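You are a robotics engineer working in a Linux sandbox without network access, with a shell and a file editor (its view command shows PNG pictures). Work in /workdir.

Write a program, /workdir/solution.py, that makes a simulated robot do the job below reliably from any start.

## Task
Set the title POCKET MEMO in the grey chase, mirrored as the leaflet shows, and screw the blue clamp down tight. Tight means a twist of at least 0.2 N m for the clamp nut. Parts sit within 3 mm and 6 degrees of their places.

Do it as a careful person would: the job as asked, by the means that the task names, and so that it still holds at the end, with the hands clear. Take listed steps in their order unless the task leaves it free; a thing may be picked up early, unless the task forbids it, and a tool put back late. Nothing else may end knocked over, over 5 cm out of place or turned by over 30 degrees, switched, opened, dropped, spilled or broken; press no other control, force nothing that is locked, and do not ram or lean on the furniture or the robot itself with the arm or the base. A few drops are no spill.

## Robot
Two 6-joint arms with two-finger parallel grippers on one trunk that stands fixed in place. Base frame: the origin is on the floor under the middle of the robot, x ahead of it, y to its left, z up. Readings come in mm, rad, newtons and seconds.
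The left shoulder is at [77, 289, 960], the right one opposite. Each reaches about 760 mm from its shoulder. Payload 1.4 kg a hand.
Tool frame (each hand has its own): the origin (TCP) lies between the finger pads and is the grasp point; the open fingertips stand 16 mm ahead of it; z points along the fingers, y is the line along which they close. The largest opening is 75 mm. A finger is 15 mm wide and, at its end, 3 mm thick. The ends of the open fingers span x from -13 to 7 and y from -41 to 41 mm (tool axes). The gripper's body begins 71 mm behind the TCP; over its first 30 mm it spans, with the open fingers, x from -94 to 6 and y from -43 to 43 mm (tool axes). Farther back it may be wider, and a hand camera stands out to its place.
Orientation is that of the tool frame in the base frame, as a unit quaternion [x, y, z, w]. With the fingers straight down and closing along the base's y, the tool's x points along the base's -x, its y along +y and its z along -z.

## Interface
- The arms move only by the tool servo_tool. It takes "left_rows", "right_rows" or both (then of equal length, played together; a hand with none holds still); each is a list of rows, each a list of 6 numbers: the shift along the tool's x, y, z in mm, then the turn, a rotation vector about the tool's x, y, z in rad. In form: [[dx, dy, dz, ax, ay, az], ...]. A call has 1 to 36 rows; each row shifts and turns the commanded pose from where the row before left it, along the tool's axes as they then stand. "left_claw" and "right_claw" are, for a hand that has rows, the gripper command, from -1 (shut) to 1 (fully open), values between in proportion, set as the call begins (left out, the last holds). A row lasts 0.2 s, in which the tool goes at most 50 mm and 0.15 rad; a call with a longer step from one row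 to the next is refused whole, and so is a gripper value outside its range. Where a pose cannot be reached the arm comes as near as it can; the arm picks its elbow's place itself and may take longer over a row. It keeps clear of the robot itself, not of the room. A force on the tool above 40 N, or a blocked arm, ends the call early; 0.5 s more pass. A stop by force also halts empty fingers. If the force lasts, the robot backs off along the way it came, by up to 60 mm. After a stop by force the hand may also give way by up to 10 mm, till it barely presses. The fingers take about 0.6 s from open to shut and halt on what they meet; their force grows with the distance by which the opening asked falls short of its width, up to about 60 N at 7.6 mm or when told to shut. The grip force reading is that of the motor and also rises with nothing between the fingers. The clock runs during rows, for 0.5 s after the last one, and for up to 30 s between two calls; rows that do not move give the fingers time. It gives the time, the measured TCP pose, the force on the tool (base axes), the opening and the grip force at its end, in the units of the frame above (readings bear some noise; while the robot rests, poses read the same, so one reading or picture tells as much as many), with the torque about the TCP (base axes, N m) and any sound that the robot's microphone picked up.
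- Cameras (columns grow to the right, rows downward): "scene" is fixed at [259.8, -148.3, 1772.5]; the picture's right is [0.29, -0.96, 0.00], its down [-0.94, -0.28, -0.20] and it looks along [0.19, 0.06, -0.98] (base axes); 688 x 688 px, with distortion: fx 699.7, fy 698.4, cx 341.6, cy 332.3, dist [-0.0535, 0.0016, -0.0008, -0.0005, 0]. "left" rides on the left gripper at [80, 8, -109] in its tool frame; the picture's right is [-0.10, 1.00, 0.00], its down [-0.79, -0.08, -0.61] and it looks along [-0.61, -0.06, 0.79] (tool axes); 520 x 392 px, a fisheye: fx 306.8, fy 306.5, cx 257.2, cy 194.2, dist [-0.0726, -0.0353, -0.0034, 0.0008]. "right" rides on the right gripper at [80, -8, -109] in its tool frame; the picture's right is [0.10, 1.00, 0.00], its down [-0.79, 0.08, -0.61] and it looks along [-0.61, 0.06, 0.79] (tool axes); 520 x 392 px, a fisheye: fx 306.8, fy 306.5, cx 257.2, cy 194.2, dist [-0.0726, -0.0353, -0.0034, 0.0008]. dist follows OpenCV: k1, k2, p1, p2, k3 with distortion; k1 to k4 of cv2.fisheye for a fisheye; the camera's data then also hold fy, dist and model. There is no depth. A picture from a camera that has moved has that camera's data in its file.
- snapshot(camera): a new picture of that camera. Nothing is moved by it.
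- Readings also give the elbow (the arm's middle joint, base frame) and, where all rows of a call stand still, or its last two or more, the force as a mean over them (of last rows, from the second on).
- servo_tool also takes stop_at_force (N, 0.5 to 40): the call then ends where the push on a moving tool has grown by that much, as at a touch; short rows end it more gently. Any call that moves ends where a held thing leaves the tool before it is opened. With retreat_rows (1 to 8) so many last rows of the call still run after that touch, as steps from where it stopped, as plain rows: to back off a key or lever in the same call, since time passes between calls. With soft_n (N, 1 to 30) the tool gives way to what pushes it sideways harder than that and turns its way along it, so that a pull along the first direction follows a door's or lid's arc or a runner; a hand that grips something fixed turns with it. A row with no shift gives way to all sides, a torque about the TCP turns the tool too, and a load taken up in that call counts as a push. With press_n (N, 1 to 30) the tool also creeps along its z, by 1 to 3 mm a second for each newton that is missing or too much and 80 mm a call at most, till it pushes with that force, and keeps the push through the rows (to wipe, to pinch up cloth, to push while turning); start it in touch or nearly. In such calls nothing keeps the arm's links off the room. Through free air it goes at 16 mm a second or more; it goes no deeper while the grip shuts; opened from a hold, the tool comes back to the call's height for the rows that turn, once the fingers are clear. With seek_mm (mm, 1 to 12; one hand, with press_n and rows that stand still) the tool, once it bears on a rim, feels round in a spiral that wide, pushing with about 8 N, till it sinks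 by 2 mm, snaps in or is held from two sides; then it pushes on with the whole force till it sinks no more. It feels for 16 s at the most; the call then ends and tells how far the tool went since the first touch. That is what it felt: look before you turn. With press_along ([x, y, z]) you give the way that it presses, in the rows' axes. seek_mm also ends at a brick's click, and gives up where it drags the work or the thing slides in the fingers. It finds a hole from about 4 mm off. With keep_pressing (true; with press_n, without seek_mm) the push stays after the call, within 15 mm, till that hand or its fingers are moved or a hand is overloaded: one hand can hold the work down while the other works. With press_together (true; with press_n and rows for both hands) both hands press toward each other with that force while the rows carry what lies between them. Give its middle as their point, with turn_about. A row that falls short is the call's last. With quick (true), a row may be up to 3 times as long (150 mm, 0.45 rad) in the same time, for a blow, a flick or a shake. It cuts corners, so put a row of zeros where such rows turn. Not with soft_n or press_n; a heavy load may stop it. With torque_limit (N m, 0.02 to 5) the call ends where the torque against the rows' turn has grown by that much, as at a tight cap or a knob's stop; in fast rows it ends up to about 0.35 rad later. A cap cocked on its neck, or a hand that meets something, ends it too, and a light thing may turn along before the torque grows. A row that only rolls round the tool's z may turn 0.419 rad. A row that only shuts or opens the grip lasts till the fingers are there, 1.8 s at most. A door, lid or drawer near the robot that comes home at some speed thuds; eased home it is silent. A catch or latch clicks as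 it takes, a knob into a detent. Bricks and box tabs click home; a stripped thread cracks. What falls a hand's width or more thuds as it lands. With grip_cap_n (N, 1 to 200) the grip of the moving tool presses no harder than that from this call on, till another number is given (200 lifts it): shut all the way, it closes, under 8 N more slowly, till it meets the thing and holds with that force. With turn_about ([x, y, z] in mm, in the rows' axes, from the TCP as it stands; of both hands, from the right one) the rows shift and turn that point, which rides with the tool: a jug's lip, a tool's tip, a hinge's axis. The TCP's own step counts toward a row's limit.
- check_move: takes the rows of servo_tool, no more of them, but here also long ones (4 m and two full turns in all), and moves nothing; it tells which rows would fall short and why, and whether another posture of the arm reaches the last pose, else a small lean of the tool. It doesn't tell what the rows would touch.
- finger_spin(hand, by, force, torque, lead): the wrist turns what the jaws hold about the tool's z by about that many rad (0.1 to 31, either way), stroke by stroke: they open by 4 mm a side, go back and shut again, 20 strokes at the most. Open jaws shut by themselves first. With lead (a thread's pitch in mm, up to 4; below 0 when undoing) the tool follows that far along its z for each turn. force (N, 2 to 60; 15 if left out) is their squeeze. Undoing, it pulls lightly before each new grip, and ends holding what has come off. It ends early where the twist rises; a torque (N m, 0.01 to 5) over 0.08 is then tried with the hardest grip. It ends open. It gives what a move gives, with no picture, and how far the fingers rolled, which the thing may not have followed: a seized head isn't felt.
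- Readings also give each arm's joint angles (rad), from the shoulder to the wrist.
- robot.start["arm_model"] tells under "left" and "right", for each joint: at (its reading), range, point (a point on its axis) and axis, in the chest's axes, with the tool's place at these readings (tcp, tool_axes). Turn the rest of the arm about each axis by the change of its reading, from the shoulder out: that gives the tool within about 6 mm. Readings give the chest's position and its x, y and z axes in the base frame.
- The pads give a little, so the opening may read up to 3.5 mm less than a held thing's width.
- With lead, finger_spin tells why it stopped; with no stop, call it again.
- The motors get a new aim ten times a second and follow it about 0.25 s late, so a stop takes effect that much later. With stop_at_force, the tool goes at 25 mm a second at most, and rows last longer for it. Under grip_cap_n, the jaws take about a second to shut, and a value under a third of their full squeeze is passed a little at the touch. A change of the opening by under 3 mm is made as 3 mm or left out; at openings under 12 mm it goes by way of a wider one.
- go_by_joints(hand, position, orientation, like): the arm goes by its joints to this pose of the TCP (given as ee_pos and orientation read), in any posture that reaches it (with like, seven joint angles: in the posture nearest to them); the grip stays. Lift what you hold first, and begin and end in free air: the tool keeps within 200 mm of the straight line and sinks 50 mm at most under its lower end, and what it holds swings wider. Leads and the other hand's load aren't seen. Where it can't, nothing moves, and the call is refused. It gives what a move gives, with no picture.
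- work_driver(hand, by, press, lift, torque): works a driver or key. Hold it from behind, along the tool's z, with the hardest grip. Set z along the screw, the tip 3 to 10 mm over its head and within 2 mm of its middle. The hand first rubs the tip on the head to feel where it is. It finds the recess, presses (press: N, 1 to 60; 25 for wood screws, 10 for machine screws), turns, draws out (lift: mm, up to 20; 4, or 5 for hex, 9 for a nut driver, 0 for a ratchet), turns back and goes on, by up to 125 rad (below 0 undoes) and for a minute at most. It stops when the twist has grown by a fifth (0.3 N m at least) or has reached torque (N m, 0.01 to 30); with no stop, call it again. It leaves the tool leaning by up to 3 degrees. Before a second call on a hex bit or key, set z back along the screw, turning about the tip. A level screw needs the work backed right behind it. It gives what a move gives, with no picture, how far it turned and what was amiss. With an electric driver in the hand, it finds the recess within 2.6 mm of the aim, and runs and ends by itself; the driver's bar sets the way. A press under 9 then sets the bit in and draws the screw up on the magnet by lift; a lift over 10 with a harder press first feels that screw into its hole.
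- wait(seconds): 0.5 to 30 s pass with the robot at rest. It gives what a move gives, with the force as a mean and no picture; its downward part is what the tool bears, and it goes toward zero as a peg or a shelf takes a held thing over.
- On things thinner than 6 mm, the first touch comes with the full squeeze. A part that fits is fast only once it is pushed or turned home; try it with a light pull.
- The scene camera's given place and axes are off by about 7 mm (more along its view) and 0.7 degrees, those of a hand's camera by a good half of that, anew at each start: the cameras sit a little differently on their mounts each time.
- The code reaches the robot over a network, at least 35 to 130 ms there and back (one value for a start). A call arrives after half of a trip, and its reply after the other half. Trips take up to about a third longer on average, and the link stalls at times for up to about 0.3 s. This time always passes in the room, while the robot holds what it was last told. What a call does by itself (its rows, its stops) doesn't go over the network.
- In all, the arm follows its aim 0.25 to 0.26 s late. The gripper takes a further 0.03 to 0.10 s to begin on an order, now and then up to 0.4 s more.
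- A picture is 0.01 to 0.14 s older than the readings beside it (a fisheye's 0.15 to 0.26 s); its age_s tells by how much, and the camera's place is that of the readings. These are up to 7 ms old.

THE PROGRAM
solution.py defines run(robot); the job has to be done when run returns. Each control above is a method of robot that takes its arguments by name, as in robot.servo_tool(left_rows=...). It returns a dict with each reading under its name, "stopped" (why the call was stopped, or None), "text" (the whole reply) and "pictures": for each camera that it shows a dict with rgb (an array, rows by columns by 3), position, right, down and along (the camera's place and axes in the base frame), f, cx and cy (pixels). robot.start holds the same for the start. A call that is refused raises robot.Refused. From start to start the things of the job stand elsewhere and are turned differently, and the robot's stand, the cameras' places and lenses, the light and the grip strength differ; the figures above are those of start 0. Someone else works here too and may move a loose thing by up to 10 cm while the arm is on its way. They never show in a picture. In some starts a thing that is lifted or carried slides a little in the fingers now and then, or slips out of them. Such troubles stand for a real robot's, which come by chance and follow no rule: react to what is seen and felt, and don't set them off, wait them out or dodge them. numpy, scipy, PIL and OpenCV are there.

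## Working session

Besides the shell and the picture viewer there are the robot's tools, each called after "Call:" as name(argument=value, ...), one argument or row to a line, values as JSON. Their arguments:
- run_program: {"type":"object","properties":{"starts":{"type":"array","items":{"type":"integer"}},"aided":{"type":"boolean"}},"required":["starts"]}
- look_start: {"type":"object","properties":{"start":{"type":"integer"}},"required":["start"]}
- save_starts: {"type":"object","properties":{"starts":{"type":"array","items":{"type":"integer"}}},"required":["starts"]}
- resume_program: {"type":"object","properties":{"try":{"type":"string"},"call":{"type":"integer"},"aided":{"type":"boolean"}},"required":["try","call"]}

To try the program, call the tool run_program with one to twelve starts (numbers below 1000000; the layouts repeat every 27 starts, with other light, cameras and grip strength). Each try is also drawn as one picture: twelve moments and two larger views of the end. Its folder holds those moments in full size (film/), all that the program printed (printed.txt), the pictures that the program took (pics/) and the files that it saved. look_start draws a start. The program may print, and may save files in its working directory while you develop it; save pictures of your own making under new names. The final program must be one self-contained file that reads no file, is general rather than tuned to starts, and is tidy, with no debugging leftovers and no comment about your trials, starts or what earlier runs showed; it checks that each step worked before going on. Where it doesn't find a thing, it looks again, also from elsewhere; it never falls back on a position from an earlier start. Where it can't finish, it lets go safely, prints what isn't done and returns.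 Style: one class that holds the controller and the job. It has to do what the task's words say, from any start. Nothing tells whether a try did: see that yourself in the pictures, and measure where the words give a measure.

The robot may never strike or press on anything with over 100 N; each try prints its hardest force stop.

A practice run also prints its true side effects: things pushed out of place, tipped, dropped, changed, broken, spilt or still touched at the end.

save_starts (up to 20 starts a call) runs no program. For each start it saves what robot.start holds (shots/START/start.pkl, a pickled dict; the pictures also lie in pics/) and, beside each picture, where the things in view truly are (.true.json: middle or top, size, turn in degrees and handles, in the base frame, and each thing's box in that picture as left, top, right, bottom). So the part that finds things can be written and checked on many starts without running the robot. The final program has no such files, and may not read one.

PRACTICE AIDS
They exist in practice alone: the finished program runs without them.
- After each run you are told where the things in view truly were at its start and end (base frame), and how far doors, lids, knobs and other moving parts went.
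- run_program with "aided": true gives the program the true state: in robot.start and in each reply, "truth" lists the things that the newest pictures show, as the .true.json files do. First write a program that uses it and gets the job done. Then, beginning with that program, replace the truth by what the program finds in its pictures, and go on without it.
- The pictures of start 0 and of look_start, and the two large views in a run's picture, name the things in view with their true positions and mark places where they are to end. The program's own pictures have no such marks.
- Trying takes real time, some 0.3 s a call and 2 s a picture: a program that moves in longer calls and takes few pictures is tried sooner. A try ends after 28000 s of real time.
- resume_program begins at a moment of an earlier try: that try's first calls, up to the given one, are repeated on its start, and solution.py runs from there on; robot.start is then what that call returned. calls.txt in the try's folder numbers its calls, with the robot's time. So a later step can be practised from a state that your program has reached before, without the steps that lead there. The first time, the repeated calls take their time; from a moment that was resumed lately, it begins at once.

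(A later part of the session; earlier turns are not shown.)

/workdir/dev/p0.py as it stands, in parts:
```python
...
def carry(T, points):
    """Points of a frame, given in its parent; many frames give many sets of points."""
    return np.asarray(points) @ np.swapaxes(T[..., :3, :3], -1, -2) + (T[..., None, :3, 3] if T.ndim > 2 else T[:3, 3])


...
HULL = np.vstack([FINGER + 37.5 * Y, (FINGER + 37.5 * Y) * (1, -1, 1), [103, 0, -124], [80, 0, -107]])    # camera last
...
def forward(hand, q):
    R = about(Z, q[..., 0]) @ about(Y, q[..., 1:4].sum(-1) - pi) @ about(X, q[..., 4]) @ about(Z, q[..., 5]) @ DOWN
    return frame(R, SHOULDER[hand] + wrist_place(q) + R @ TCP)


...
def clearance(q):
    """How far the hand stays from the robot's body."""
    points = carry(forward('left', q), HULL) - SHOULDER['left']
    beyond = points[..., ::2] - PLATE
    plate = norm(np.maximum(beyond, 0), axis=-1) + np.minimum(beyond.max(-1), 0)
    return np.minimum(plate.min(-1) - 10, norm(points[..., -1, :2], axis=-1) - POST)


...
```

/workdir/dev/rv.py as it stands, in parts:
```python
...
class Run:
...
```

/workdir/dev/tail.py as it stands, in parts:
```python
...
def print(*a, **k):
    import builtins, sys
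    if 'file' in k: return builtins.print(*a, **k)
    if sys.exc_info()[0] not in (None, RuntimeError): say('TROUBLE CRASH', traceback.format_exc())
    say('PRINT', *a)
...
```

Call:
run_program(
  starts=[7,12,22,25,5,10,17,24,26,4],
  aided=true,
)

```text
start 7: the program ran to its end; ended at 1359 s after 844 calls; force stops 0; side effects: none; picture: runs/031_start7/film.png
truly, at the start (base frame, mm): type chase middle [535.0, -64.0, 755.0], turned -5.0 degrees; letter p block middle [410.0, 46.0, 752.0], turned 141.0 degrees; letter o block middle [589.0, -143.0, 752.0], turned -90.0 degrees; letter c block middle [468.0, -226.0, 760.0], turned -117.0 degrees; letter k block middle [630.0, 117.0, 752.0], turned 84.0 degrees; letter e block middle [299.0, -50.0, 752.0], turned -71.0 degrees; letter t block middle [454.0, -169.0, 748.0], turned 8.0 degrees; type spacer middle [515.0, 113.0, 758.0], turned 25.0 degrees; letter m block middle [486.0, -141.0, 752.0], turned -101.0 degrees; letter e block middle [368.0, 45.0, 752.0], turned 50.0 degrees; letter m block middle [337.0, -208.0, 752.0], turned -168.0 degrees; letter o block middle [267.0, 114.0, 752.0], turned -38.0 degrees; type spacer middle [450.0, 43.0, 750.0], turned 1.0 degrees; line clamp middle [516.0, 35.0, 750.0], turned -7.0 degrees; clamp nut middle [364.0, -64.0, 746.0], turned 18.0 degrees; eraser middle [270.0, 533.0, 754.0], turned -90.0 degrees
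truly, at the end (base frame, mm): type chase middle [278.0, 63.0, 755.0], turned 110.0 degrees; letter p block middle [241.0, 119.0, 766.0], turned 110.0 degrees; letter o block middle [289.0, 79.0, 766.0], turned 110.0 degrees; letter c block middle [250.0, 94.0, 766.0], turned 110.0 degrees; letter k block middle [254.0, 81.0, 766.0], turned 110.0 degrees; letter e block middle [279.0, 106.0, 766.0], turned 110.0 degrees; letter t block middle [263.0, 58.0, 766.0], turned 110.0 degrees; type spacer middle [293.0, 68.0, 764.0], turned -70.0 degrees; letter m block middle [284.0, 93.0, 766.0], turned 110.0 degrees; letter e block middle [259.0, 70.0, 766.0], turned 110.0 degrees; letter m block middle [274.0, 119.0, 766.0], turned 110.0 degrees; letter o block middle [245.0, 106.0, 766.0], turned 110.0 degrees; type spacer middle [270.0, 131.0, 764.0], turned -70.0 degrees; line clamp middle [291.0, 26.0, 764.0], turned 110.0 degrees; clamp nut middle [297.0, 10.0, 765.0], turned 85.0 degrees; paste cloth middle [450.0, 403.0, 760.0], its own corners [[384.0, 424.0, 745.0], [372.0, 309.0, 745.0], [479.0, 319.0, 746.0], [527.0, 439.0, 747.0]], 40% lying open

start 12: the program ran to its end; ended at 1253 s after 786 calls; force stops 0; side effects: none; picture: runs/031_start12/film.png
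truly, at the start (base frame, mm): type chase middle [480.0, 91.0, 755.0], turned -92.0 degrees; letter p block middle [411.0, 80.0, 752.0], turned 142.0 degrees; letter o block middle [324.0, -100.0, 752.0], turned -160.0 degrees; letter c block middle [438.0, 218.0, 760.0], turned 148.0 degrees; letter k block middle [603.0, 272.0, 752.0], turned -173.0 degrees; letter e block middle [349.0, 146.0, 752.0], turned -34.0 degrees; letter t block middle [598.0, 148.0, 752.0], turned -84.0 degrees; type spacer middle [364.0, 338.0, 750.0], turned -24.0 degrees; letter m block middle [614.0, 212.0, 752.0], turned -63.0 degrees; letter e block middle [356.0, -23.0, 752.0], turned 79.0 degrees; letter m block middle [285.0, 72.0, 752.0], turned 45.0 degrees; letter o block middle [522.0, 188.0, 747.0], turned -6.0 degrees; type spacer middle [346.0, 40.0, 750.0], turned 69.0 degrees; line clamp middle [585.0, 72.0, 750.0], turned 115.0 degrees; clamp nut middle [457.0, -35.0, 751.0], turned -50.0 degrees; letter f block middle [447.0, -168.0, 760.0], turned -90.0 degrees
truly, at the end (base frame, mm): type chase middle [382.0, 163.0, 755.0], turned 157.0 degrees; letter p block middle [316.0, 174.0, 766.0], turned 157.0 degrees; letter o block middle [328.0, 169.0, 766.0], turned 157.0 degrees; letter c block middle [341.0, 164.0, 766.0], turned 157.0 degrees; letter k block middle [353.0, 159.0, 766.0], turned 156.0 degrees; letter e block middle [364.0, 154.0, 766.0], turned 156.0 degrees; letter t block middle [376.0, 149.0, 766.0], turned 156.0 degrees; type spacer middle [327.0, 204.0, 764.0], turned -23.0 degrees; letter m block middle [364.0, 188.0, 766.0], turned 157.0 degrees; letter e block middle [352.0, 194.0, 766.0], turned 157.0 degrees; letter m block middle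 [339.0, 199.0, 766.0], turned 157.0 degrees; letter o block middle [378.0, 182.0, 766.0], turned 157.0 degrees; type spacer middle [389.0, 178.0, 764.0], turned 157.0 degrees; line clamp middle [418.0, 148.0, 764.0], turned 156.0 degrees; clamp nut middle [434.0, 141.0, 765.0], turned 16.0 degrees; paste cloth middle [450.0, 503.0, 760.0], its own corners [[384.0, 524.0, 745.0], [372.0, 409.0, 745.0], [479.0, 419.0, 746.0], [527.0, 539.0, 747.0]], 40% lying open

start 22: the program ran to its end; ended at 230 s after 172 calls; force stops 0; side effects: none; picture: runs/031_start22/film.png
truly, at the start (base frame, mm): type chase middle [457.0, 86.0, 755.0], turned -89.0 degrees; letter p block middle [311.0, -206.0, 748.0], turned 27.0 degrees; letter o block middle [368.0, 125.0, 752.0], turned 92.0 degrees; letter c block middle [450.0, -184.0, 760.0], turned 95.0 degrees; letter k block middle [447.0, 270.0, 760.0], turned -14.0 degrees; letter e block middle [556.0, 58.0, 752.0], turned 1.0 degrees; letter t block middle [379.0, 320.0, 752.0], turned 75.0 degrees; type spacer middle [619.0, 90.0, 750.0], turned -128.0 degrees; letter m block middle [371.0, 164.0, 752.0], turned 136.0 degrees; letter e block middle [423.0, -86.0, 760.0], turned -8.0 degrees; letter m block middle [380.0, -169.0, 760.0], turned -98.0 degrees; letter o block middle [612.0, 312.0, 752.0], turned -160.0 degrees; type spacer middle [347.0, 18.0, 750.0], turned -24.0 degrees; line clamp middle [543.0, 135.0, 750.0], turned -102.0 degrees; clamp nut middle [537.0, -252.0, 746.0], turned 78.0 degrees; letter f block middle [359.0, -210.0, 760.0], turned -70.0 degrees
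truly, at the end (base frame, mm): type chase middle [298.0, -2.0, 755.0], turned -129.0 degrees; letter p block middle [311.0, -206.0, 748.0], turned 27.0 degrees; letter o block middle [368.0, 125.0, 752.0], turned 92.0 degrees; letter c block middle [450.0, -184.0, 760.0], turned 95.0 degrees; letter k block middle [447.0, 270.0, 760.0], turned -14.0 degrees; letter e block middle [556.0, 58.0, 752.0], turned 1.0 degrees; letter t block middle [379.0, 320.0, 752.0], turned 75.0 degrees; type spacer middle [619.0, 90.0, 750.0], turned -128.0 degrees; letter m block middle [371.0, 164.0, 752.0], turned 136.0 degrees; letter e block middle [423.0, -86.0, 760.0], turned -8.0 degrees; letter m block middle [380.0, -169.0, 760.0], turned -98.0 degrees; type spacer middle [407.0, -281.0, 750.0], turned -67.0 degrees; line clamp middle [543.0, 135.0, 750.0], turned -102.0 degrees; clamp nut middle [537.0, -252.0, 746.0], turned 78.0 degrees; letter f block middle [359.0, -210.0, 760.0], turned -70.0 degrees; type board middle [387.0, -148.0, 746.0], turned -70.0 degrees

start 25: the program ran to its end; ended at 1528 s after 1000 calls; force stops 0; side effects: none; picture: runs/031_start25/film.png
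truly, at the start (base frame, mm): type chase middle [449.0, 109.0, 755.0], turned -134.0 degrees; letter p block middle [639.0, -147.0, 752.0], turned -109.0 degrees; letter o block middle [564.0, 182.0, 752.0], turned -18.0 degrees; letter c block middle [606.0, 162.0, 752.0], turned -164.0 degrees; letter k block middle [548.0, 403.0, 760.0], turned 24.0 degrees; letter e block middle [463.0, 421.0, 746.0], turned -107.0 degrees; letter t block middle [546.0, 228.0, 746.0], turned 77.0 degrees; type spacer middle [542.0, 334.0, 758.0], turned -65.0 degrees; letter m block middle [657.0, 149.0, 752.0], turned 98.0 degrees; letter e block middle [369.0, -181.0, 752.0], turned -61.0 degrees; letter m block middle [344.0, -57.0, 752.0], turned -122.0 degrees; letter o block middle [631.0, 115.0, 752.0], turned -108.0 degrees; type spacer middle [597.0, 68.0, 750.0], turned -137.0 degrees; line clamp middle [633.0, -59.0, 750.0], turned -1.0 degrees; clamp nut middle [459.0, -47.0, 754.0], turned 101.0 degrees; letter f block middle [447.0, -118.0, 760.0], turned -90.0 degrees
truly, at the end (base frame, mm): type chase middle [399.0, 156.0, 755.0], turned 157.0 degrees; letter p block middle [333.0, 166.0, 766.0], turned 157.0 degrees; letter o block middle [345.0, 161.0, 766.0], turned 157.0 degrees; letter c block middle [357.0, 156.0, 766.0], turned 157.0 degrees; letter k block middle [369.0, 151.0, 766.0], turned 157.0 degrees; letter e block middle [368.0, 186.0, 766.0], turned 157.0 degrees; letter t block middle [392.0, 141.0, 766.0], turned 157.0 degrees; type spacer middle [344.0, 196.0, 764.0], turned 157.0 degrees; letter m block middle [381.0, 180.0, 766.0], turned 157.0 degrees; letter e block middle [381.0, 146.0, 766.0], turned 157.0 degrees; letter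 m block middle [355.0, 191.0, 766.0], turned 157.0 degrees; letter o block middle [395.0, 174.0, 766.0], turned 157.0 degrees; type spacer middle [405.0, 170.0, 764.0], turned 158.0 degrees; line clamp middle [434.0, 140.0, 764.0], turned 156.0 degrees; clamp nut middle [450.0, 134.0, 765.0], turned -174.0 degrees; paste cloth middle [450.0, 553.0, 760.0], its own corners [[384.0, 575.0, 745.0], [372.0, 459.0, 745.0], [480.0, 469.0, 746.0], [527.0, 589.0, 747.0]], 40% lying open

start 5: the program ran to its end; ended at 1789 s after 1128 calls; force stops 0; side effects: none; picture: runs/031_start5/film.png
truly, at the start (base frame, mm): type chase middle [462.0, 89.0, 755.0], turned 98.0 degrees; letter p block middle [646.0, 78.0, 752.0], turned -127.0 degrees; letter o block middle [284.0, -75.0, 752.0], turned -143.0 degrees; letter c block middle [608.0, -163.0, 752.0], turned 88.0 degrees; letter k block middle [517.0, 234.0, 760.0], turned 141.0 degrees; letter e block middle [581.0, 344.0, 760.0], turned -51.0 degrees; letter t block middle [416.0, 232.0, 752.0], turned 178.0 degrees; type spacer middle [549.0, -18.0, 750.0], turned -12.0 degrees; letter m block middle [563.0, 113.0, 752.0], turned -15.0 degrees; letter e block middle [580.0, 70.0, 752.0], turned -144.0 degrees; letter m block middle [635.0, -13.0, 752.0], turned 120.0 degrees; letter o block middle [379.0, 44.0, 752.0], turned -25.0 degrees; type spacer middle [481.0, -216.0, 745.0], turned 126.0 degrees; line clamp middle [312.0, 207.0, 750.0], turned 80.0 degrees; clamp nut middle [381.0, -19.0, 746.0], turned -131.0 degrees; letter f block middle [447.0, -168.0, 760.0], turned -90.0 degrees
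truly, at the end (base frame, mm): type chase middle [284.0, 62.0, 755.0], turned 122.0 degrees; letter p block middle [236.0, 109.0, 766.0], turned 122.0 degrees; letter o block middle [243.0, 98.0, 766.0], turned 122.0 degrees; letter c block middle [250.0, 86.0, 766.0], turned 122.0 degrees; letter k block middle [258.0, 75.0, 766.0], turned 122.0 degrees; letter e block middle [276.0, 104.0, 766.0], turned 123.0 degrees; letter t block middle [271.0, 54.0, 766.0], turned 122.0 degrees; type spacer middle [262.0, 127.0, 764.0], turned -57.0 degrees; letter m block middle [269.0, 116.0, 766.0], turned 123.0 degrees; letter e block middle [264.0, 65.0, 766.0], turned 122.0 degrees; letter m block middle [284.0, 93.0, 766.0], turned 123.0 degrees; letter o block middle [292.0, 80.0, 766.0], turned 123.0 degrees; type spacer middle [298.0, 70.0, 764.0], turned -58.0 degrees; line clamp middle [306.0, 29.0, 764.0], turned 123.0 degrees; clamp nut middle [315.0, 15.0, 765.0], turned -66.0 degrees; paste cloth middle [450.0, 503.0, 760.0], its own corners [[384.0, 524.0, 745.0], [372.0, 409.0, 745.0], [479.0, 419.0, 746.0], [527.0, 539.0, 747.0]], 40% lying open

start 10: the program ran to its end; ended at 1584 s after 1008 calls; force stops 0; side effects: none; picture: runs/031_start10/film.png
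truly, at the start (base frame, mm): type chase middle [408.0, -54.0, 755.0], turned 152.0 degrees; letter p block middle [566.0, 63.0, 752.0], turned 86.0 degrees; letter o block middle [541.0, -1.0, 752.0], turned -144.0 degrees; letter c block middle [560.0, -354.0, 752.0], turned 114.0 degrees; letter k block middle [590.0, -14.0, 752.0], turned -56.0 degrees; letter e block middle [532.0, -107.0, 752.0], turned -43.0 degrees; letter t block middle [607.0, 62.0, 752.0], turned 91.0 degrees; type spacer middle [281.0, 201.0, 750.0], turned -108.0 degrees; letter m block middle [597.0, 136.0, 752.0], turned 154.0 degrees; letter e block middle [551.0, -298.0, 760.0], turned -116.0 degrees; letter m block middle [350.0, -206.0, 752.0], turned 179.0 degrees; letter o block middle [377.0, 156.0, 748.0], turned 76.0 degrees; type spacer middle [403.0, -352.0, 750.0], turned 22.0 degrees; line clamp middle [589.0, -87.0, 750.0], turned 105.0 degrees; clamp nut middle [413.0, 64.0, 746.0], turned 144.0 degrees; letter f block middle [465.0, -278.0, 760.0], turned -87.0 degrees
truly, at the end (base frame, mm): type chase middle [359.0, -95.0, 755.0], turned -145.0 degrees; letter p block middle [315.0, -145.0, 766.0], turned -145.0 degrees; letter o block middle [326.0, -138.0, 766.0], turned -145.0 degrees; letter c block middle [337.0, -130.0, 766.0], turned -145.0 degrees; letter k block middle [348.0, -122.0, 766.0], turned -145.0 degrees; letter e block middle [358.0, -115.0, 766.0], turned -145.0 degrees; letter t block middle [368.0, -108.0, 766.0], turned -145.0 degrees; type spacer middle [350.0, -81.0, 764.0], turned -145.0 degrees; letter m block middle [329.0, -97.0, 766.0], turned -145.0 degrees; letter e block middle [317.0, -105.0, 766.0], turned -145.0 degrees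; letter m block middle [306.0, -113.0, 766.0], turned -145.0 degrees; letter o block middle [341.0, -88.0, 766.0], turned -145.0 degrees; type spacer middle [296.0, -120.0, 764.0], turned 35.0 degrees; line clamp middle [390.0, -72.0, 764.0], turned -144.0 degrees; clamp nut middle [405.0, -62.0, 765.0], turned -133.0 degrees; paste cloth middle [450.0, 403.0, 760.0], its own corners [[384.0, 424.0, 745.0], [372.0, 309.0, 745.0], [479.0, 319.0, 746.0], [527.0, 439.0, 747.0]], 40% lying open

start 17: the program ran to its end; ended at 1705 s after 1096 calls; force stops 0; side effects: none; picture: runs/031_start17/film.png
truly, at the start (base frame, mm): type chase middle [427.0, 24.0, 755.0], turned 121.0 degrees; letter p block middle [654.0, -155.0, 752.0], turned 2.0 degrees; letter o block middle [539.0, -266.0, 752.0], turned -81.0 degrees; letter c block middle [544.0, -115.0, 760.0], turned -92.0 degrees; letter k block middle [608.0, 146.0, 752.0], turned -59.0 degrees; letter e block middle [438.0, -150.0, 760.0], turned 173.0 degrees; letter t block middle [324.0, -90.0, 752.0], turned -43.0 degrees; type spacer middle [275.0, 177.0, 750.0], turned -164.0 degrees; letter m block middle [596.0, 182.0, 752.0], turned 5.0 degrees; letter e block middle [305.0, 121.0, 752.0], turned -2.0 degrees; letter m block middle [505.0, -94.0, 760.0], turned -134.0 degrees; letter o block middle [551.0, 128.0, 747.0], turned 115.0 degrees; type spacer middle [352.0, -145.0, 750.0], turned 81.0 degrees; line clamp middle [581.0, 70.0, 750.0], turned 125.0 degrees; clamp nut middle [589.0, -259.0, 746.0], turned -45.0 degrees; letter f block middle [447.0, -218.0, 760.0], turned -90.0 degrees
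truly, at the end (base frame, mm): type chase middle [297.0, -4.0, 755.0], turned -129.0 degrees; letter p block middle [268.0, -65.0, 766.0], turned -129.0 degrees; letter o block middle [276.0, -54.0, 766.0], turned -129.0 degrees; letter c block middle [285.0, -44.0, 766.0], turned -129.0 degrees; letter k block middle [293.0, -34.0, 766.0], turned -129.0 degrees; letter e block middle [301.0, -24.0, 766.0], turned -129.0 degrees; letter t block middle [309.0, -15.0, 766.0], turned -129.0 degrees; type spacer middle [285.0, 6.0, 764.0], turned -130.0 degrees; letter m block middle [268.0, -15.0, 766.0], turned -129.0 degrees; letter e block middle [260.0, -25.0, 766.0], turned -129.0 degrees; letter m block middle [251.0, -36.0, 766.0], turned -129.0 degrees; letter o block middle [278.0, -3.0, 766.0], turned -130.0 degrees; type spacer middle [243.0, -46.0, 764.0], turned 51.0 degrees; line clamp middle [322.0, 26.0, 764.0], turned -129.0 degrees; clamp nut middle [332.0, 40.0, 765.0], turned -126.0 degrees; paste cloth middle [450.0, 453.0, 760.0], its own corners [[384.0, 474.0, 745.0], [372.0, 359.0, 745.0], [479.0, 369.0, 746.0], [527.0, 489.0, 747.0]], 40% lying open

start 24: the program ran to its end; ended at 1490 s after 932 calls; force stops 0; side effects: none; picture: runs/031_start24/film.png
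truly, at the start (base frame, mm): type chase middle [402.0, -28.0, 755.0], turned -174.0 degrees; letter p block middle [304.0, -164.0, 752.0], turned 37.0 degrees; letter o block middle [394.0, 112.0, 752.0], turned -164.0 degrees; letter c block middle [519.0, -51.0, 752.0], turned 154.0 degrees; letter k block middle [396.0, 46.0, 752.0], turned -148.0 degrees; letter e block middle [624.0, -32.0, 752.0], turned 9.0 degrees; letter t block middle [684.0, 178.0, 752.0], turned -166.0 degrees; type spacer middle [516.0, 306.0, 758.0], turned 24.0 degrees; letter m block middle [447.0, 324.0, 748.0], turned 22.0 degrees; letter e block middle [291.0, 134.0, 752.0], turned -79.0 degrees; letter m block middle [586.0, -62.0, 752.0], turned -107.0 degrees; letter o block middle [349.0, 206.0, 752.0], turned -152.0 degrees; type spacer middle [467.0, -327.0, 750.0], turned 166.0 degrees; line clamp middle [498.0, 61.0, 750.0], turned 2.0 degrees; clamp nut middle [291.0, -101.0, 746.0], turned -178.0 degrees; letter f block middle [447.0, -218.0, 760.0], turned -90.0 degrees
truly, at the end (base frame, mm): type chase middle [294.0, 5.0, 755.0], turned 141.0 degrees; letter p block middle [234.0, 34.0, 766.0], turned 141.0 degrees; letter o block middle [296.0, 24.0, 766.0], turned 140.0 degrees; letter c block middle [255.0, 17.0, 766.0], turned 141.0 degrees; letter k block middle [265.0, 9.0, 766.0], turned 140.0 degrees; letter e block middle [274.0, 42.0, 766.0], turned 140.0 degrees; letter t block middle [284.0, -7.0, 766.0], turned 141.0 degrees; type spacer middle [253.0, 59.0, 764.0], turned -39.0 degrees; letter m block middle [284.0, 33.0, 766.0], turned 140.0 degrees; letter e block middle [275.0, 1.0, 766.0], turned 140.0 degrees; letter m block middle [263.0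, 51.0, 766.0], turned 140.0 degrees; letter o block middle [244.0, 25.0, 766.0], turned 141.0 degrees; type spacer middle [305.0, 16.0, 764.0], turned 140.0 degrees; line clamp middle [324.0, -20.0, 764.0], turned 141.0 degrees; clamp nut middle [338.0, -31.0, 765.0], turned 88.0 degrees; paste cloth middle [450.0, 453.0, 760.0], its own corners [[384.0, 475.0, 745.0], [372.0, 359.0, 745.0], [480.0, 369.0, 746.0], [527.0, 489.0, 747.0]], 40% lying open

start 26: the program ran to its end; ended at 1515 s after 939 calls; force stops 0; side effects: none; picture: runs/031_start26/film.png
truly, at the start (base frame, mm): type chase middle [407.0, 28.0, 755.0], turned 166.0 degrees; letter p block middle [597.0, -24.0, 752.0], turned -39.0 degrees; letter o block middle [357.0, -245.0, 752.0], turned -37.0 degrees; letter c block middle [663.0, -181.0, 752.0], turned 176.0 degrees; letter k block middle [531.0, 171.0, 760.0], turned 151.0 degrees; letter e block middle [610.0, 143.0, 752.0], turned 177.0 degrees; letter t block middle [605.0, 188.0, 746.0], turned 157.0 degrees; type spacer middle [520.0, -28.0, 750.0], turned -88.0 degrees; letter m block middle [314.0, -92.0, 752.0], turned -114.0 degrees; letter e block middle [386.0, -54.0, 752.0], turned -111.0 degrees; letter m block middle [519.0, -337.0, 752.0], turned -25.0 degrees; letter o block middle [523.0, 15.0, 752.0], turned -135.0 degrees; type spacer middle [246.0, 23.0, 750.0], turned -124.0 degrees; line clamp middle [538.0, -75.0, 750.0], turned 1.0 degrees; clamp nut middle [464.0, -96.0, 746.0], turned 179.0 degrees; letter f block middle [447.0, -268.0, 760.0], turned -90.0 degrees
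truly, at the end (base frame, mm): type chase middle [353.0, 62.0, 755.0], turned 141.0 degrees; letter p block middle [293.0, 91.0, 766.0], turned 141.0 degrees; letter o block middle [303.0, 82.0, 766.0], turned 141.0 degrees; letter c block middle [314.0, 74.0, 766.0], turned 141.0 degrees; letter k block middle [324.0, 66.0, 766.0], turned 141.0 degrees; letter e block middle [333.0, 99.0, 766.0], turned 141.0 degrees; letter t block middle [343.0, 50.0, 766.0], turned 141.0 degrees; type spacer middle [364.0, 73.0, 764.0], turned 141.0 degrees; letter m block middle [322.0, 108.0, 766.0], turned 141.0 degrees; letter e block middle [334.0, 58.0, 766.0], turned 141.0 degrees; letter m block middle [343.0, 90.0, 766.0], turned 141.0 degrees; letter o block middle [355.0, 81.0, 766.0], turned 141.0 degrees; type spacer middle [312.0, 116.0, 764.0], turned 141.0 degrees; line clamp middle [383.0, 37.0, 764.0], turned 140.0 degrees; clamp nut middle [397.0, 26.0, 765.0], turned 172.0 degrees; paste cloth middle [450.0, 403.0, 760.0], its own corners [[384.0, 424.0, 745.0], [372.0, 309.0, 745.0], [479.0, 319.0, 746.0], [527.0, 439.0, 747.0]], 40% lying open

start 4: the program ran to its end; ended at 840 s after 536 calls; force stops 0; side effects: none; picture: runs/031_start4/film.png
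truly, at the start (base frame, mm): type chase middle [472.0, 69.0, 755.0], turned -74.0 degrees; letter p block middle [623.0, -142.0, 752.0], turned -176.0 degrees; letter o block middle [497.0, -57.0, 760.0], turned -160.0 degrees; letter c block middle [366.0, 5.0, 752.0], turned -2.0 degrees; letter k block middle [312.0, 53.0, 752.0], turned -68.0 degrees; letter e block middle [652.0, 195.0, 752.0], turned 93.0 degrees; letter t block middle [482.0, -110.0, 760.0], turned 71.0 degrees; type spacer middle [590.0, 280.0, 750.0], turned -80.0 degrees; letter m block middle [444.0, 239.0, 760.0], turned -135.0 degrees; letter e block middle [551.0, -215.0, 752.0], turned -5.0 degrees; letter m block middle [503.0, -292.0, 752.0], turned 66.0 degrees; letter o block middle [332.0, 254.0, 752.0], turned -4.0 degrees; type spacer middle [368.0, -175.0, 750.0], turned 40.0 degrees; line clamp middle [656.0, 326.0, 750.0], turned 93.0 degrees; clamp nut middle [640.0, 55.0, 746.0], turned 167.0 degrees; letter f block middle [471.0, -176.0, 760.0], turned -86.0 degrees
truly, at the end (base frame, mm): type chase middle [554.0, 56.0, 755.0], turned -73.0 degrees; letter p block middle [623.0, -142.0, 752.0], turned -176.0 degrees; letter o block middle [497.0, -57.0, 760.0], turned -160.0 degrees; letter c block middle [366.0, 5.0, 752.0], turned -2.0 degrees; letter k block middle [312.0, 53.0, 752.0], turned -68.0 degrees; letter e block middle [652.0, 195.0, 752.0], turned 93.0 degrees; letter t block middle [482.0, -110.0, 760.0], turned 71.0 degrees; type spacer middle [590.0, 280.0, 750.0], turned -80.0 degrees; letter m block middle [444.0, 239.0, 760.0], turned -135.0 degrees; letter e block middle [551.0, -215.0, 752.0], turned -5.0 degrees; letter m block middle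 [503.0, -292.0, 752.0], turned 66.0 degrees; letter o block middle [332.0, 254.0, 752.0], turned -4.0 degrees; type spacer middle [368.0, -175.0, 750.0], turned 40.0 degrees; line clamp middle [656.0, 326.0, 750.0], turned 93.0 degrees; clamp nut middle [640.0, 55.0, 746.0], turned 167.0 degrees; paste cloth middle [450.0, 503.0, 760.0], its own corners [[384.0, 524.0, 745.0], [372.0, 409.0, 745.0], [479.0, 419.0, 746.0], [527.0, 539.0, 747.0]], 40% lying open
```

```bash
cd /workdir/dev; for s in 7 12 22 25 5 10 17 24 26 4; do echo "== $s"; ./d 031 $s | grep "TROUBLE\|SAYS\|END" | cut -c1-200; done
```

```text
== 7
969 p153 SAYS servo_tool {'press_n': 4, 'seek_mm': 5} the left tool went since the first touch: [-0.3, 2.7, -0.7]
994 p156 SAYS servo_tool {'press_n': 4, 'seek_mm': 5} the left tool went since the first touch: [-0.2, 1.0, -15.0]|stopped in row 2 (left hand): it sank and bears again, 
1044 p163 SAYS servo_tool {'press_n': 4, 'seek_mm': 5} the left tool went since the first touch: [0.2, -0.3, -0.6]
1359 p179 END real 1675 s cpu 94 calls 844 [array([[ -7., -29., -12., -8., -11., -11.],
== 12
863 p139 SAYS servo_tool {'press_n': 4, 'seek_mm': 5} the left tool went since the first touch: [-1.7, -0.7, -14.9]|stopped in row 2 (left hand): it sank and bears again,
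946 p151 SAYS servo_tool {'press_n': 4, 'seek_mm': 5} the left tool went since the first touch: [0.1, -0.2, -0.5]
1253 p167 END real 1564 s cpu 80 calls 786 [array([[ -8., -28., -13., -6., -11., -13.],
== 22
182 p036 SAYS servo_tool right hand out of reach, approached as far as the arm can: row 1 (row 1: the arm would meet the robot's body; short by 7.0 mm and 0.017 rad)
184 p037 SAYS servo_tool right hand out of reach, approached as far as the arm can: row 1 (row 1: the arm would meet the robot's body; short by 36.0 mm and 0.035 rad)
211 p042 TROUBLE the hand doesn't get to the P lastfit 0.72/111
215 p042 SAYS servo_tool right hand out of reach, approached as far as the arm can: row 3 (row 3: the arm would meet the robot's body; short by 6.0 mm and 0.0 rad)
216 p042 SAYS servo_tool right hand out of reach, approached as far as the arm can: row 1 (row 1: the arm would meet the robot's body; short by 24.0 mm and 0.035 rad)
217 p042 TROUBLE an arm has not followed its way lastfit 0.72/111
224 p042 SAYS servo_tool right hand out of reach, approached as far as the arm can: row 1 (row 1: the arm would meet the robot's body; short by 6.0 mm and 0.017 rad)
225 p042 SAYS servo_tool right hand out of reach, approached as far as the arm can: row 1 (row 1: the arm would meet the robot's body; short by 50.0 mm and 0.052 rad)
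230 p042 END real 374 s cpu 45 calls 162 [array([[ -8., -27., -13., -9., -10., -13.],
== 25
1018 p170 SAYS servo_tool {'press_n': 4, 'seek_mm': 5} the left tool went since the first touch: [-0.3, -0.3, 0.2]
1034 p173 TROUBLE the nut is not where it was lastfit 0.09/71
1226 p213 SAYS servo_tool {'press_n': 4, 'seek_mm': 5} the left tool went since the first touch: [0.1, -0.2, -0.4]
1528 p229 END real 1774 s cpu 105 calls 1000 [array([[ -9., -27., -12., -9., -16., -10.],
== 5
260 p050 TROUBLE the C is not where it was lastfit 0.14/102
538 p103 TROUBLE the E is not where it was lastfit 0.26/106
921 p169 TROUBLE the block is not where it was lastfit 0.00/0
1410 p252 SAYS servo_tool {'press_n': 4, 'seek_mm': 5} the left tool went since the first touch: [-0.4, 1.4, -15.7]|stopped in row 2 (left hand): it sank and bears again,
1466 p260 SAYS servo_tool {'press_n': 4, 'seek_mm': 5} the left tool went since the first touch: [0.2, 0.0, -0.4]
1789 p276 END real 2005 s cpu 184 calls 1128 [array([[ -8., -23., -16., -6., -12., -11.],
== 10
486 p084 TROUBLE the T is not where it was lastfit 0.04/113
841 p146 TROUBLE no hand gets at the block lastfit 0.58/111
1185 p210 SAYS servo_tool {'press_n': 4, 'seek_mm': 5} the right tool went since the first touch: [-2.3, -0.4, -15.7]|stopped in row 2 (right hand): it sank and bears aga
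1216 p215 SAYS servo_tool {'press_n': 4, 'seek_mm': 5} the right tool went since the first touch: [-2.7, -0.2, -15.7]|stopped in row 2 (right hand): it sank and bears aga
1268 p222 SAYS servo_tool {'press_n': 4, 'seek_mm': 5} the right tool went since the first touch: [-0.1, -0.2, -0.3]
1584 p238 END real 1860 s cpu 124 calls 1008 [array([[ -8., -27., -13., -12., -10., -12.],
== 17
376 p068 SAYS servo_tool stopped in row 11 (right hand): the held thing left the tool; the commanded pose is now the measured one
378 p068 TROUBLE stopped in row 11 (right hand): the held thing left the tool; the commanded pose is now the measured one lastfit 0.63/124
814 p144 TROUBLE the M is not where it was lastfit 0.12/148
1037 p187 TROUBLE the block is not where it was lastfit 0.35/75
1348 p245 SAYS servo_tool {'press_n': 4, 'seek_mm': 5} the right tool went since the first touch: [0.3, 0.1, 0.2]
1397 p252 SAYS servo_tool {'press_n': 4, 'seek_mm': 5} the right tool went since the first touch: [-2.1, -0.2, -5.1]
1705 p268 END real 1985 s cpu 171 calls 1096 [array([[ -8., -27., -15., -10., -10., -12.],
== 24
687 p112 TROUBLE the block is not where it was lastfit 0.34/55
1116 p187 SAYS servo_tool {'press_n': 4, 'seek_mm': 5} the left tool went since the first touch: [0.6, -0.2, 0.9]
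1174 p195 SAYS servo_tool {'press_n': 4, 'seek_mm': 5} the left tool went since the first touch: [0.3, -0.1, -0.2]
1490 p211 END real 1719 s cpu 89 calls 932 [array([[ -8., -26., -18., -5., -10., -12.],
== 26
1111 p174 SAYS servo_tool {'press_n': 4, 'seek_mm': 5} the left tool went since the first touch: [0.4, -0.1, 0.8]
1200 p187 SAYS servo_tool {'press_n': 4, 'seek_mm': 5} the left tool went since the first touch: [0.3, -0.3, -0.1]
1515 p203 END real 1716 s cpu 70 calls 939 [array([[ -7., -29., -13., -8., -12., -10.],
== 4
93 p025 TROUBLE the chase is not where it was lastfit 0.15/298
157 p049 TROUBLE the chase can't be brought within reach lastfit 0.42/139
250 p073 TROUBLE the chase can't be brought within reach lastfit 0.55/151
342 p097 TROUBLE the chase can't be brought within reach lastfit 0.06/212
434 p121 TROUBLE the chase can't be brought within reach lastfit 0.05/301
524 p145 TROUBLE the chase can't be brought within reach lastfit 0.48/156
617 p169 TROUBLE the chase can't be brought within reach lastfit 0.04/52
711 p193 TROUBLE the chase can't be brought within reach lastfit 0.13/103
803 p217 TROUBLE the chase can't be brought within reach lastfit 0.59/48
840 p217 END real 1424 s cpu 606 calls 536 [array([[ -8., -22., -16., -10., -10., -13.],
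```

```bash
cd /workdir/dev; ./d 031 22 30 42 | cut -c1-220; cat ../runs/031_start22/calls.txt | tail -30 | cut -c1-200; tail -5 ../runs/031_start22/dev.txt | cut -c1-300; cat ../runs/031_start22/printed.txt | tail
```

```text
130 p030 track chase 0.49/327 (455.5 85.5 752.3 y-89.4 t0.2) T:cha [1.5 0.5 2.7] y-89 t0
133 p030 glide miss [2.8 -1.5 2.0|-0.4 -0.5 -0.0]
134 p031 track chase 0.47/252 (455.7 85.0 751.9 y-89.7 t0.2) T:cha [1.3 1. 3.1] y-89 t0
136 p031 glide miss [0.3 0.1 2.5|-0.1 -0.1 -0.0]
138 p031 glide miss [3.3 -1.5 1.6|-0.3 -0.2 0.0]
139 p032 track chase 0.44/254 (455.1 84.7 752.0 y-89.5 t0.1) T:cha [1.9 1.3 3. ] y-89 t0
141 p032 glide miss [-0.1 0.2 0.2|-0.1 -0.1 0.3]
143 p032 glide miss [0.5 -0.3 0.2|-0.1 0.0 0.0]
144 p033 track chase 0.44/255 (455.5 84.9 752.3 y-89.6 t0.6) T:cha [1.5 1.1 2.7] y-89 t0
150 p033 glide miss [4.3 -1.9 7.9|-0.8 -1.0 0.0] load 13.5
152 p033 glide miss [-0.2 0.4 -0.9|-0.2 0.1 -0.0] load 16.2
159 p033 glide miss [-1.2 3.2 -8.7|0.3 0.6 0.0] load 15.9
165 p033 glide miss [-0.6 -0.1 1.3|-0.1 -0.1 -0.0]
166 p034 track chase 0.46/329 (295.8 -2.5 753.1 y-129.0 t0.2) T:cha [2.2 0.5 1.9] y-129 t0
166 p034 fill P ======== call 106
176 p035 track block 0.43/77 (310.6 -206.4 748.3 y27.2 t90.0) T:p [ 0.4 0.4 -0.3] y27 t90
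176 p035 identify P
176 p035 take P right (310.4 -206.2 748.8 y27.9 t89.9) tool (302.0 -198.3 766.6 y141.9 t39.0) open 21 cost 16.2 call 111
181 p036 track P 0.68/120 (310.7 -205.9 748.3 y26.6 t89.9) T:p [ 0.3 -0.1 -0.3] y27 t90
182 p036 SAYS servo_tool right hand out of reach, approached as far as the arm can: row 1 (row 1: the arm would meet the robot's body; short by 7.0 mm and 0.017 rad)
182 p036 glide miss [3.8 1.7 -35.4|-0.1 -0.5 -1.5]
183 p037 track P 0.69/120 (310.8 -206.0 748.6 y26.8 t89.8) T:p [ 0.2 -0. -0.6] y27 t90
184 p037 SAYS servo_tool right hand out of reach, approached as far as the arm can: row 1 (row 1: the arm would meet the robot's body; short by 36.0 mm and 0.035 rad)
184 p037 glide miss [0.0 0.0 -7.6|0.0 0.0 0.0]
186 p037 glide miss [-1.3 -3.1 -13.9|-0.2 0.6 -0.7]
187 p038 track P 0.69/120 (310.3 -205.6 748.2 y26.8 t90.0) T:p [ 0.7 -0.4 -0.2] y27 t90
189 p038 glide miss [-5.1 -4.2 -13.6|-0.8 1.1 0.0]
191 p038 glide miss [-2.8 -3.0 -12.8|-0.4 0.9 -0.3]
192 p039 track P 0.71/117 (310.3 -206.0 748.1 y26.9 t89.9) T:p [ 0.7 0. -0.1] y27 t90
194 p039 glide miss [-1.0 -1.1 -9.3|-0.2 0.2 0.1]
196 p039 glide miss [-1.9 -1.4 -11.3|0.0 0.6 -0.7]
197 p040 track P 0.72/115 (310.3 -206.1 748.2 y26.4 t89.9) T:p [ 0.7 0.1 -0.2] y27 t90
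199 p040 glide miss [0.9 0.5 -7.3|0.0 -0.0 -0.1]
201 p040 glide miss [-0.2 -0.2 -10.2|-0.1 0.5 -0.4]
202 p041 track P 0.73/114 (310.4 -205.9 748.1 y26.7 t89.9) T:p [ 0.6 -0.1 -0.1] y27 t90
204 p041 glide miss [0.9 0.5 -7.0|0.3 -0.4 0.0]
206 p041 glide miss [-2.2 -1.7 -9.6|-0.5 0.9 0.2]
207 p042 track P 0.72/111 (310.2 -206.3 748.2 y27.1 t89.9) T:p [ 0.8 0.3 -0.2] y27 t90
209 p042 glide miss [1.9 1.3 -6.2|0.3 -0.4 0.0]
211 p042 glide miss [-0.6 0.0 -10.5|0.1 0.4 -0.3]
211 p042 TROUBLE the hand doesn't get to the P lastfit 0.72/111
211 p042 PRINT Looking again: the hand doesn't get to the P
215 p042 SAYS servo_tool right hand out of reach, approached as far as the arm can: row 3 (row 3: the arm would meet the robot's body; short by 6.0 mm and 0.0 rad)
215 p042 glide miss [3.4 2.8 38.6|0.7 -0.8 0.0]
216 p042 SAYS servo_tool right hand out of reach, approached as far as the arm can: row 1 (row 1: the arm would meet the robot's body; short by 24.0 mm and 0.035 rad)
217 p042 TROUBLE an arm has not followed its way lastfit 0.72/111
217 p042 PRINT Looking again: an arm has not followed its way
218 p042 PRINT Looking again: it found no way there; nothing moved
219 p042 PRINT Looking again: it found no way there; nothing moved
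220 p042 PRINT Looking again: it found no way there; nothing moved
221 p042 PRINT Looking again: it found no way there; nothing moved
224 p042 SAYS servo_tool right hand out of reach, approached as far as the arm can: row 1 (row 1: the arm would meet the robot's body; short by 6.0 mm and 0.017 rad)
224 p042 glide miss [0.0 0.0 38.0|0.0 0.0 0.0]
225 p042 SAYS servo_tool right hand out of reach, approached as far as the arm can: row 1 (row 1: the arm would meet the robot's body; short by 50.0 mm and 0.052 rad)
226 p042 PRINT Looking again: it found no way there; nothing moved
227 p042 PRINT Looking again: it found no way there; nothing moved
228 p042 PRINT Looking again: it found no way there; nothing moved
228 p042 PRINT Not done: setting the P, setting the O, setting the C, setting the K, setting the E, setting the T, setting the spacer, setting the M, setting the E, setti
228 p042 PRINT The hands are not clear yet: it found no way there; nothing moved
229 p042 PRINT The hands are not clear yet: it found no way there; nothing moved
230 p042 PRINT The hands are not clear yet: it found no way there; nothing moved
230 p042 END real 374 s cpu 45 calls 162 [array([[ -8., -27., -13., -9., -10., -13.],
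133 202.2 s wait
134 202.2 s snapshot
135 203.9 s servo_tool
136 205.9 s servo_tool
137 207.0 s wait
138 207.1 s snapshot
139 209.0 s servo_tool
140 211.0 s servo_tool
141 211.8 s go_by_joints
142 212.6 s go_by_joints
143 213.6 s servo_tool
144 214.8 s servo_tool
145 215.7 s servo_tool
146 216.4 s go_by_joints
147 217.2 s go_by_joints
148 218.1 s go_by_joints
149 219.0 s go_by_joints
150 219.8 s go_by_joints
151 220.7 s go_by_joints
152 221.6 s go_by_joints
153 222.4 s go_by_joints
154 223.4 s servo_tool
155 224.2 s servo_tool
156 225.1 s servo_tool
157 225.8 s go_by_joints
158 226.8 s go_by_joints
159 227.7 s go_by_joints
160 228.5 s go_by_joints
161 229.4 s go_by_joints
162 230.3 s go_by_joints

  230 p042 PRINT The hands are not clear yet: it found no way there; nothing moved
  230 p042 END real 374 s cpu 45 calls 162 [array([[ -8., -27., -13.,  -9., -10., -13.],
       [  8.,  24.,   6.,   9.,  10.,  12.]]), array([[ -8.,   8.,   6., -24.,  -9., -18.],
       [  5.,  53.,  22.,  -4.,  10.,  10.]])]
```

View /workdir/runs/031_start4/film.png

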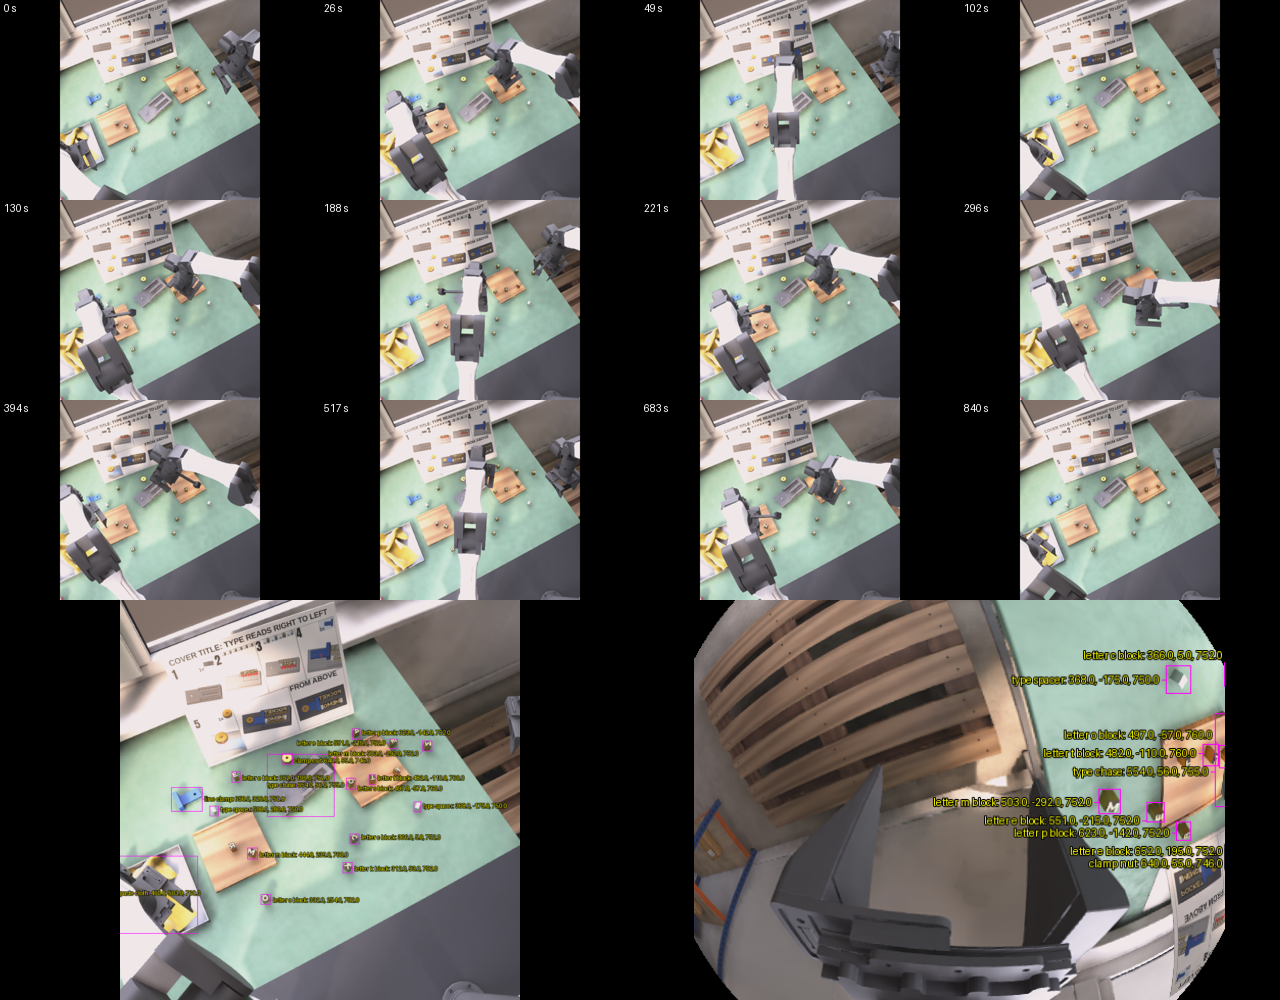

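```bash
cd /workdir/dev; cat > a.py <<'EOF'
from rv import *
R=Run('031_start22')
for l in R.log:
    if l[0]=='glide' and l[1]>=36:
        _,pic,hand,q0,q,cmd,free,load,goal=l
        print(pic,'from',q0,'cl %.1f'%clearance(q0),'to cl %.1f'%clearance(q),'goal cl %.1f'%clearance(goal),'cmd cl %.1f'%clearance(cmd),carry(forward(hand,q0),HULL[-2:]).round().tolist(), forward(hand,q0)[:3,3].round())
EOF
python3 a.py; ls *.py
```

```text
36 from [ 0.68  0.12  2.53  0.29 -0.67 -1.26] cl 9.1 to cl 7.5 goal cl 13.7 cmd cl 9.5 [[175.0, -99.0, 835.0], [198.0, -116.0, 837.0]] [ 301. -194.  806.]
37 from [ 0.68  0.12  2.54  0.28 -0.67 -1.26] cl 7.5 to cl 7.5 goal cl 8.0 cmd cl 4.4 [[174.0, -100.0, 834.0], [196.0, -117.0, 835.0]] [ 300. -196.  804.]
37 from [ 0.68  0.12  2.54  0.28 -0.67 -1.26] cl 7.5 to cl 13.3 goal cl 13.4 cmd cl 9.3 [[174.0, -100.0, 834.0], [196.0, -117.0, 835.0]] [ 300. -196.  804.]
38 from [ 0.69  0.23  2.54  0.16 -0.68 -1.29] cl 13.4 to cl 18.5 goal cl 13.6 cmd cl 20.1 [[179.0, -93.0, 810.0], [202.0, -111.0, 812.0]] [ 305. -191.  783.]
38 from [ 0.69  0.13  2.51  0.28 -0.68 -1.29] cl 18.5 to cl 15.6 goal cl 12.8 cmd cl 10.7 [[184.0, -90.0, 836.0], [207.0, -107.0, 838.0]] [ 310. -187.  810.]
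39 from [ 0.69  0.24  2.54  0.16 -0.68 -1.3 ] cl 15.7 to cl 16.4 goal cl 15.0 cmd cl 19.1 [[182.0, -93.0, 809.0], [204.0, -111.0, 811.0]] [ 306. -191.  781.]
39 from [ 0.69  0.14  2.51  0.28 -0.68 -1.3 ] cl 16.4 to cl 13.6 goal cl 12.7 cmd cl 6.8 [[182.0, -91.0, 833.0], [205.0, -109.0, 835.0]] [ 307. -190.  806.]
40 from [ 0.68  0.24  2.55  0.15 -0.68 -1.28] cl 13.7 to cl 12.7 goal cl 13.5 cmd cl 14.5 [[180.0, -96.0, 807.0], [202.0, -114.0, 809.0]] [ 305. -194.  780.]
40 from [ 0.68  0.14  2.53  0.27 -0.68 -1.27] cl 12.7 to cl 13.6 goal cl 13.6 cmd cl 9.6 [[179.0, -97.0, 831.0], [201.0, -115.0, 833.0]] [ 304. -194.  804.]
41 from [ 0.68  0.24  2.55  0.15 -0.68 -1.3 ] cl 13.7 to cl 13.2 goal cl 13.3 cmd cl 15.2 [[180.0, -95.0, 806.0], [202.0, -113.0, 808.0]] [ 304. -195.  779.]
41 from [ 0.68  0.14  2.52  0.29 -0.68 -1.3 ] cl 13.2 to cl 15.9 goal cl 13.1 cmd cl 9.5 [[179.0, -95.0, 832.0], [201.0, -113.0, 833.0]] [ 303. -195.  803.]
42 from [ 0.68  0.25  2.55  0.14 -0.68 -1.31] cl 16.3 to cl 14.2 goal cl 15.8 cmd cl 16.4 [[182.0, -93.0, 806.0], [204.0, -111.0, 808.0]] [ 306. -193.  778.]
42 from [ 0.68  0.15  2.52  0.28 -0.68 -1.3 ] cl 14.2 to cl 12.2 goal cl 12.3 cmd cl 5.5 [[180.0, -95.0, 830.0], [202.0, -113.0, 832.0]] [ 304. -194.  802.]
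42 from [ 0.68  0.24  2.56  0.15 -0.68 -1.28] cl 12.4 to cl 9.5 goal cl 12.4 cmd cl 11.6 [[178.0, -97.0, 807.0], [201.0, -115.0, 809.0]] [ 304. -194.  779.]
42 from [ 0.68  0.24  2.56  0.17 -0.68 -1.28] cl 8.2 to cl 8.2 goal cl 8.6 cmd cl 7.7 [[174.0, -100.0, 807.0], [197.0, -118.0, 809.0]] [ 299. -198.  778.]
a.py
ard.py
ard2.py
cal.py
data.py
e.py
ed.py
err.py
est.py
ex.py
fing.py
fitchase.py
geo.py
hyst.py
kin.py
kin2.py
mkres.py
off.py
p0.py
p1.py
p2.py
p3.py
p4.py
p5.py
prep.py
rv.py
survey_exp.py
t1.py
tail.py
tfind.py
tplan.py
tsurvey.py
vis.py
vis_log.py
x1.py
x2.py
x3.py
x4.py
x5.py
x6.py
```

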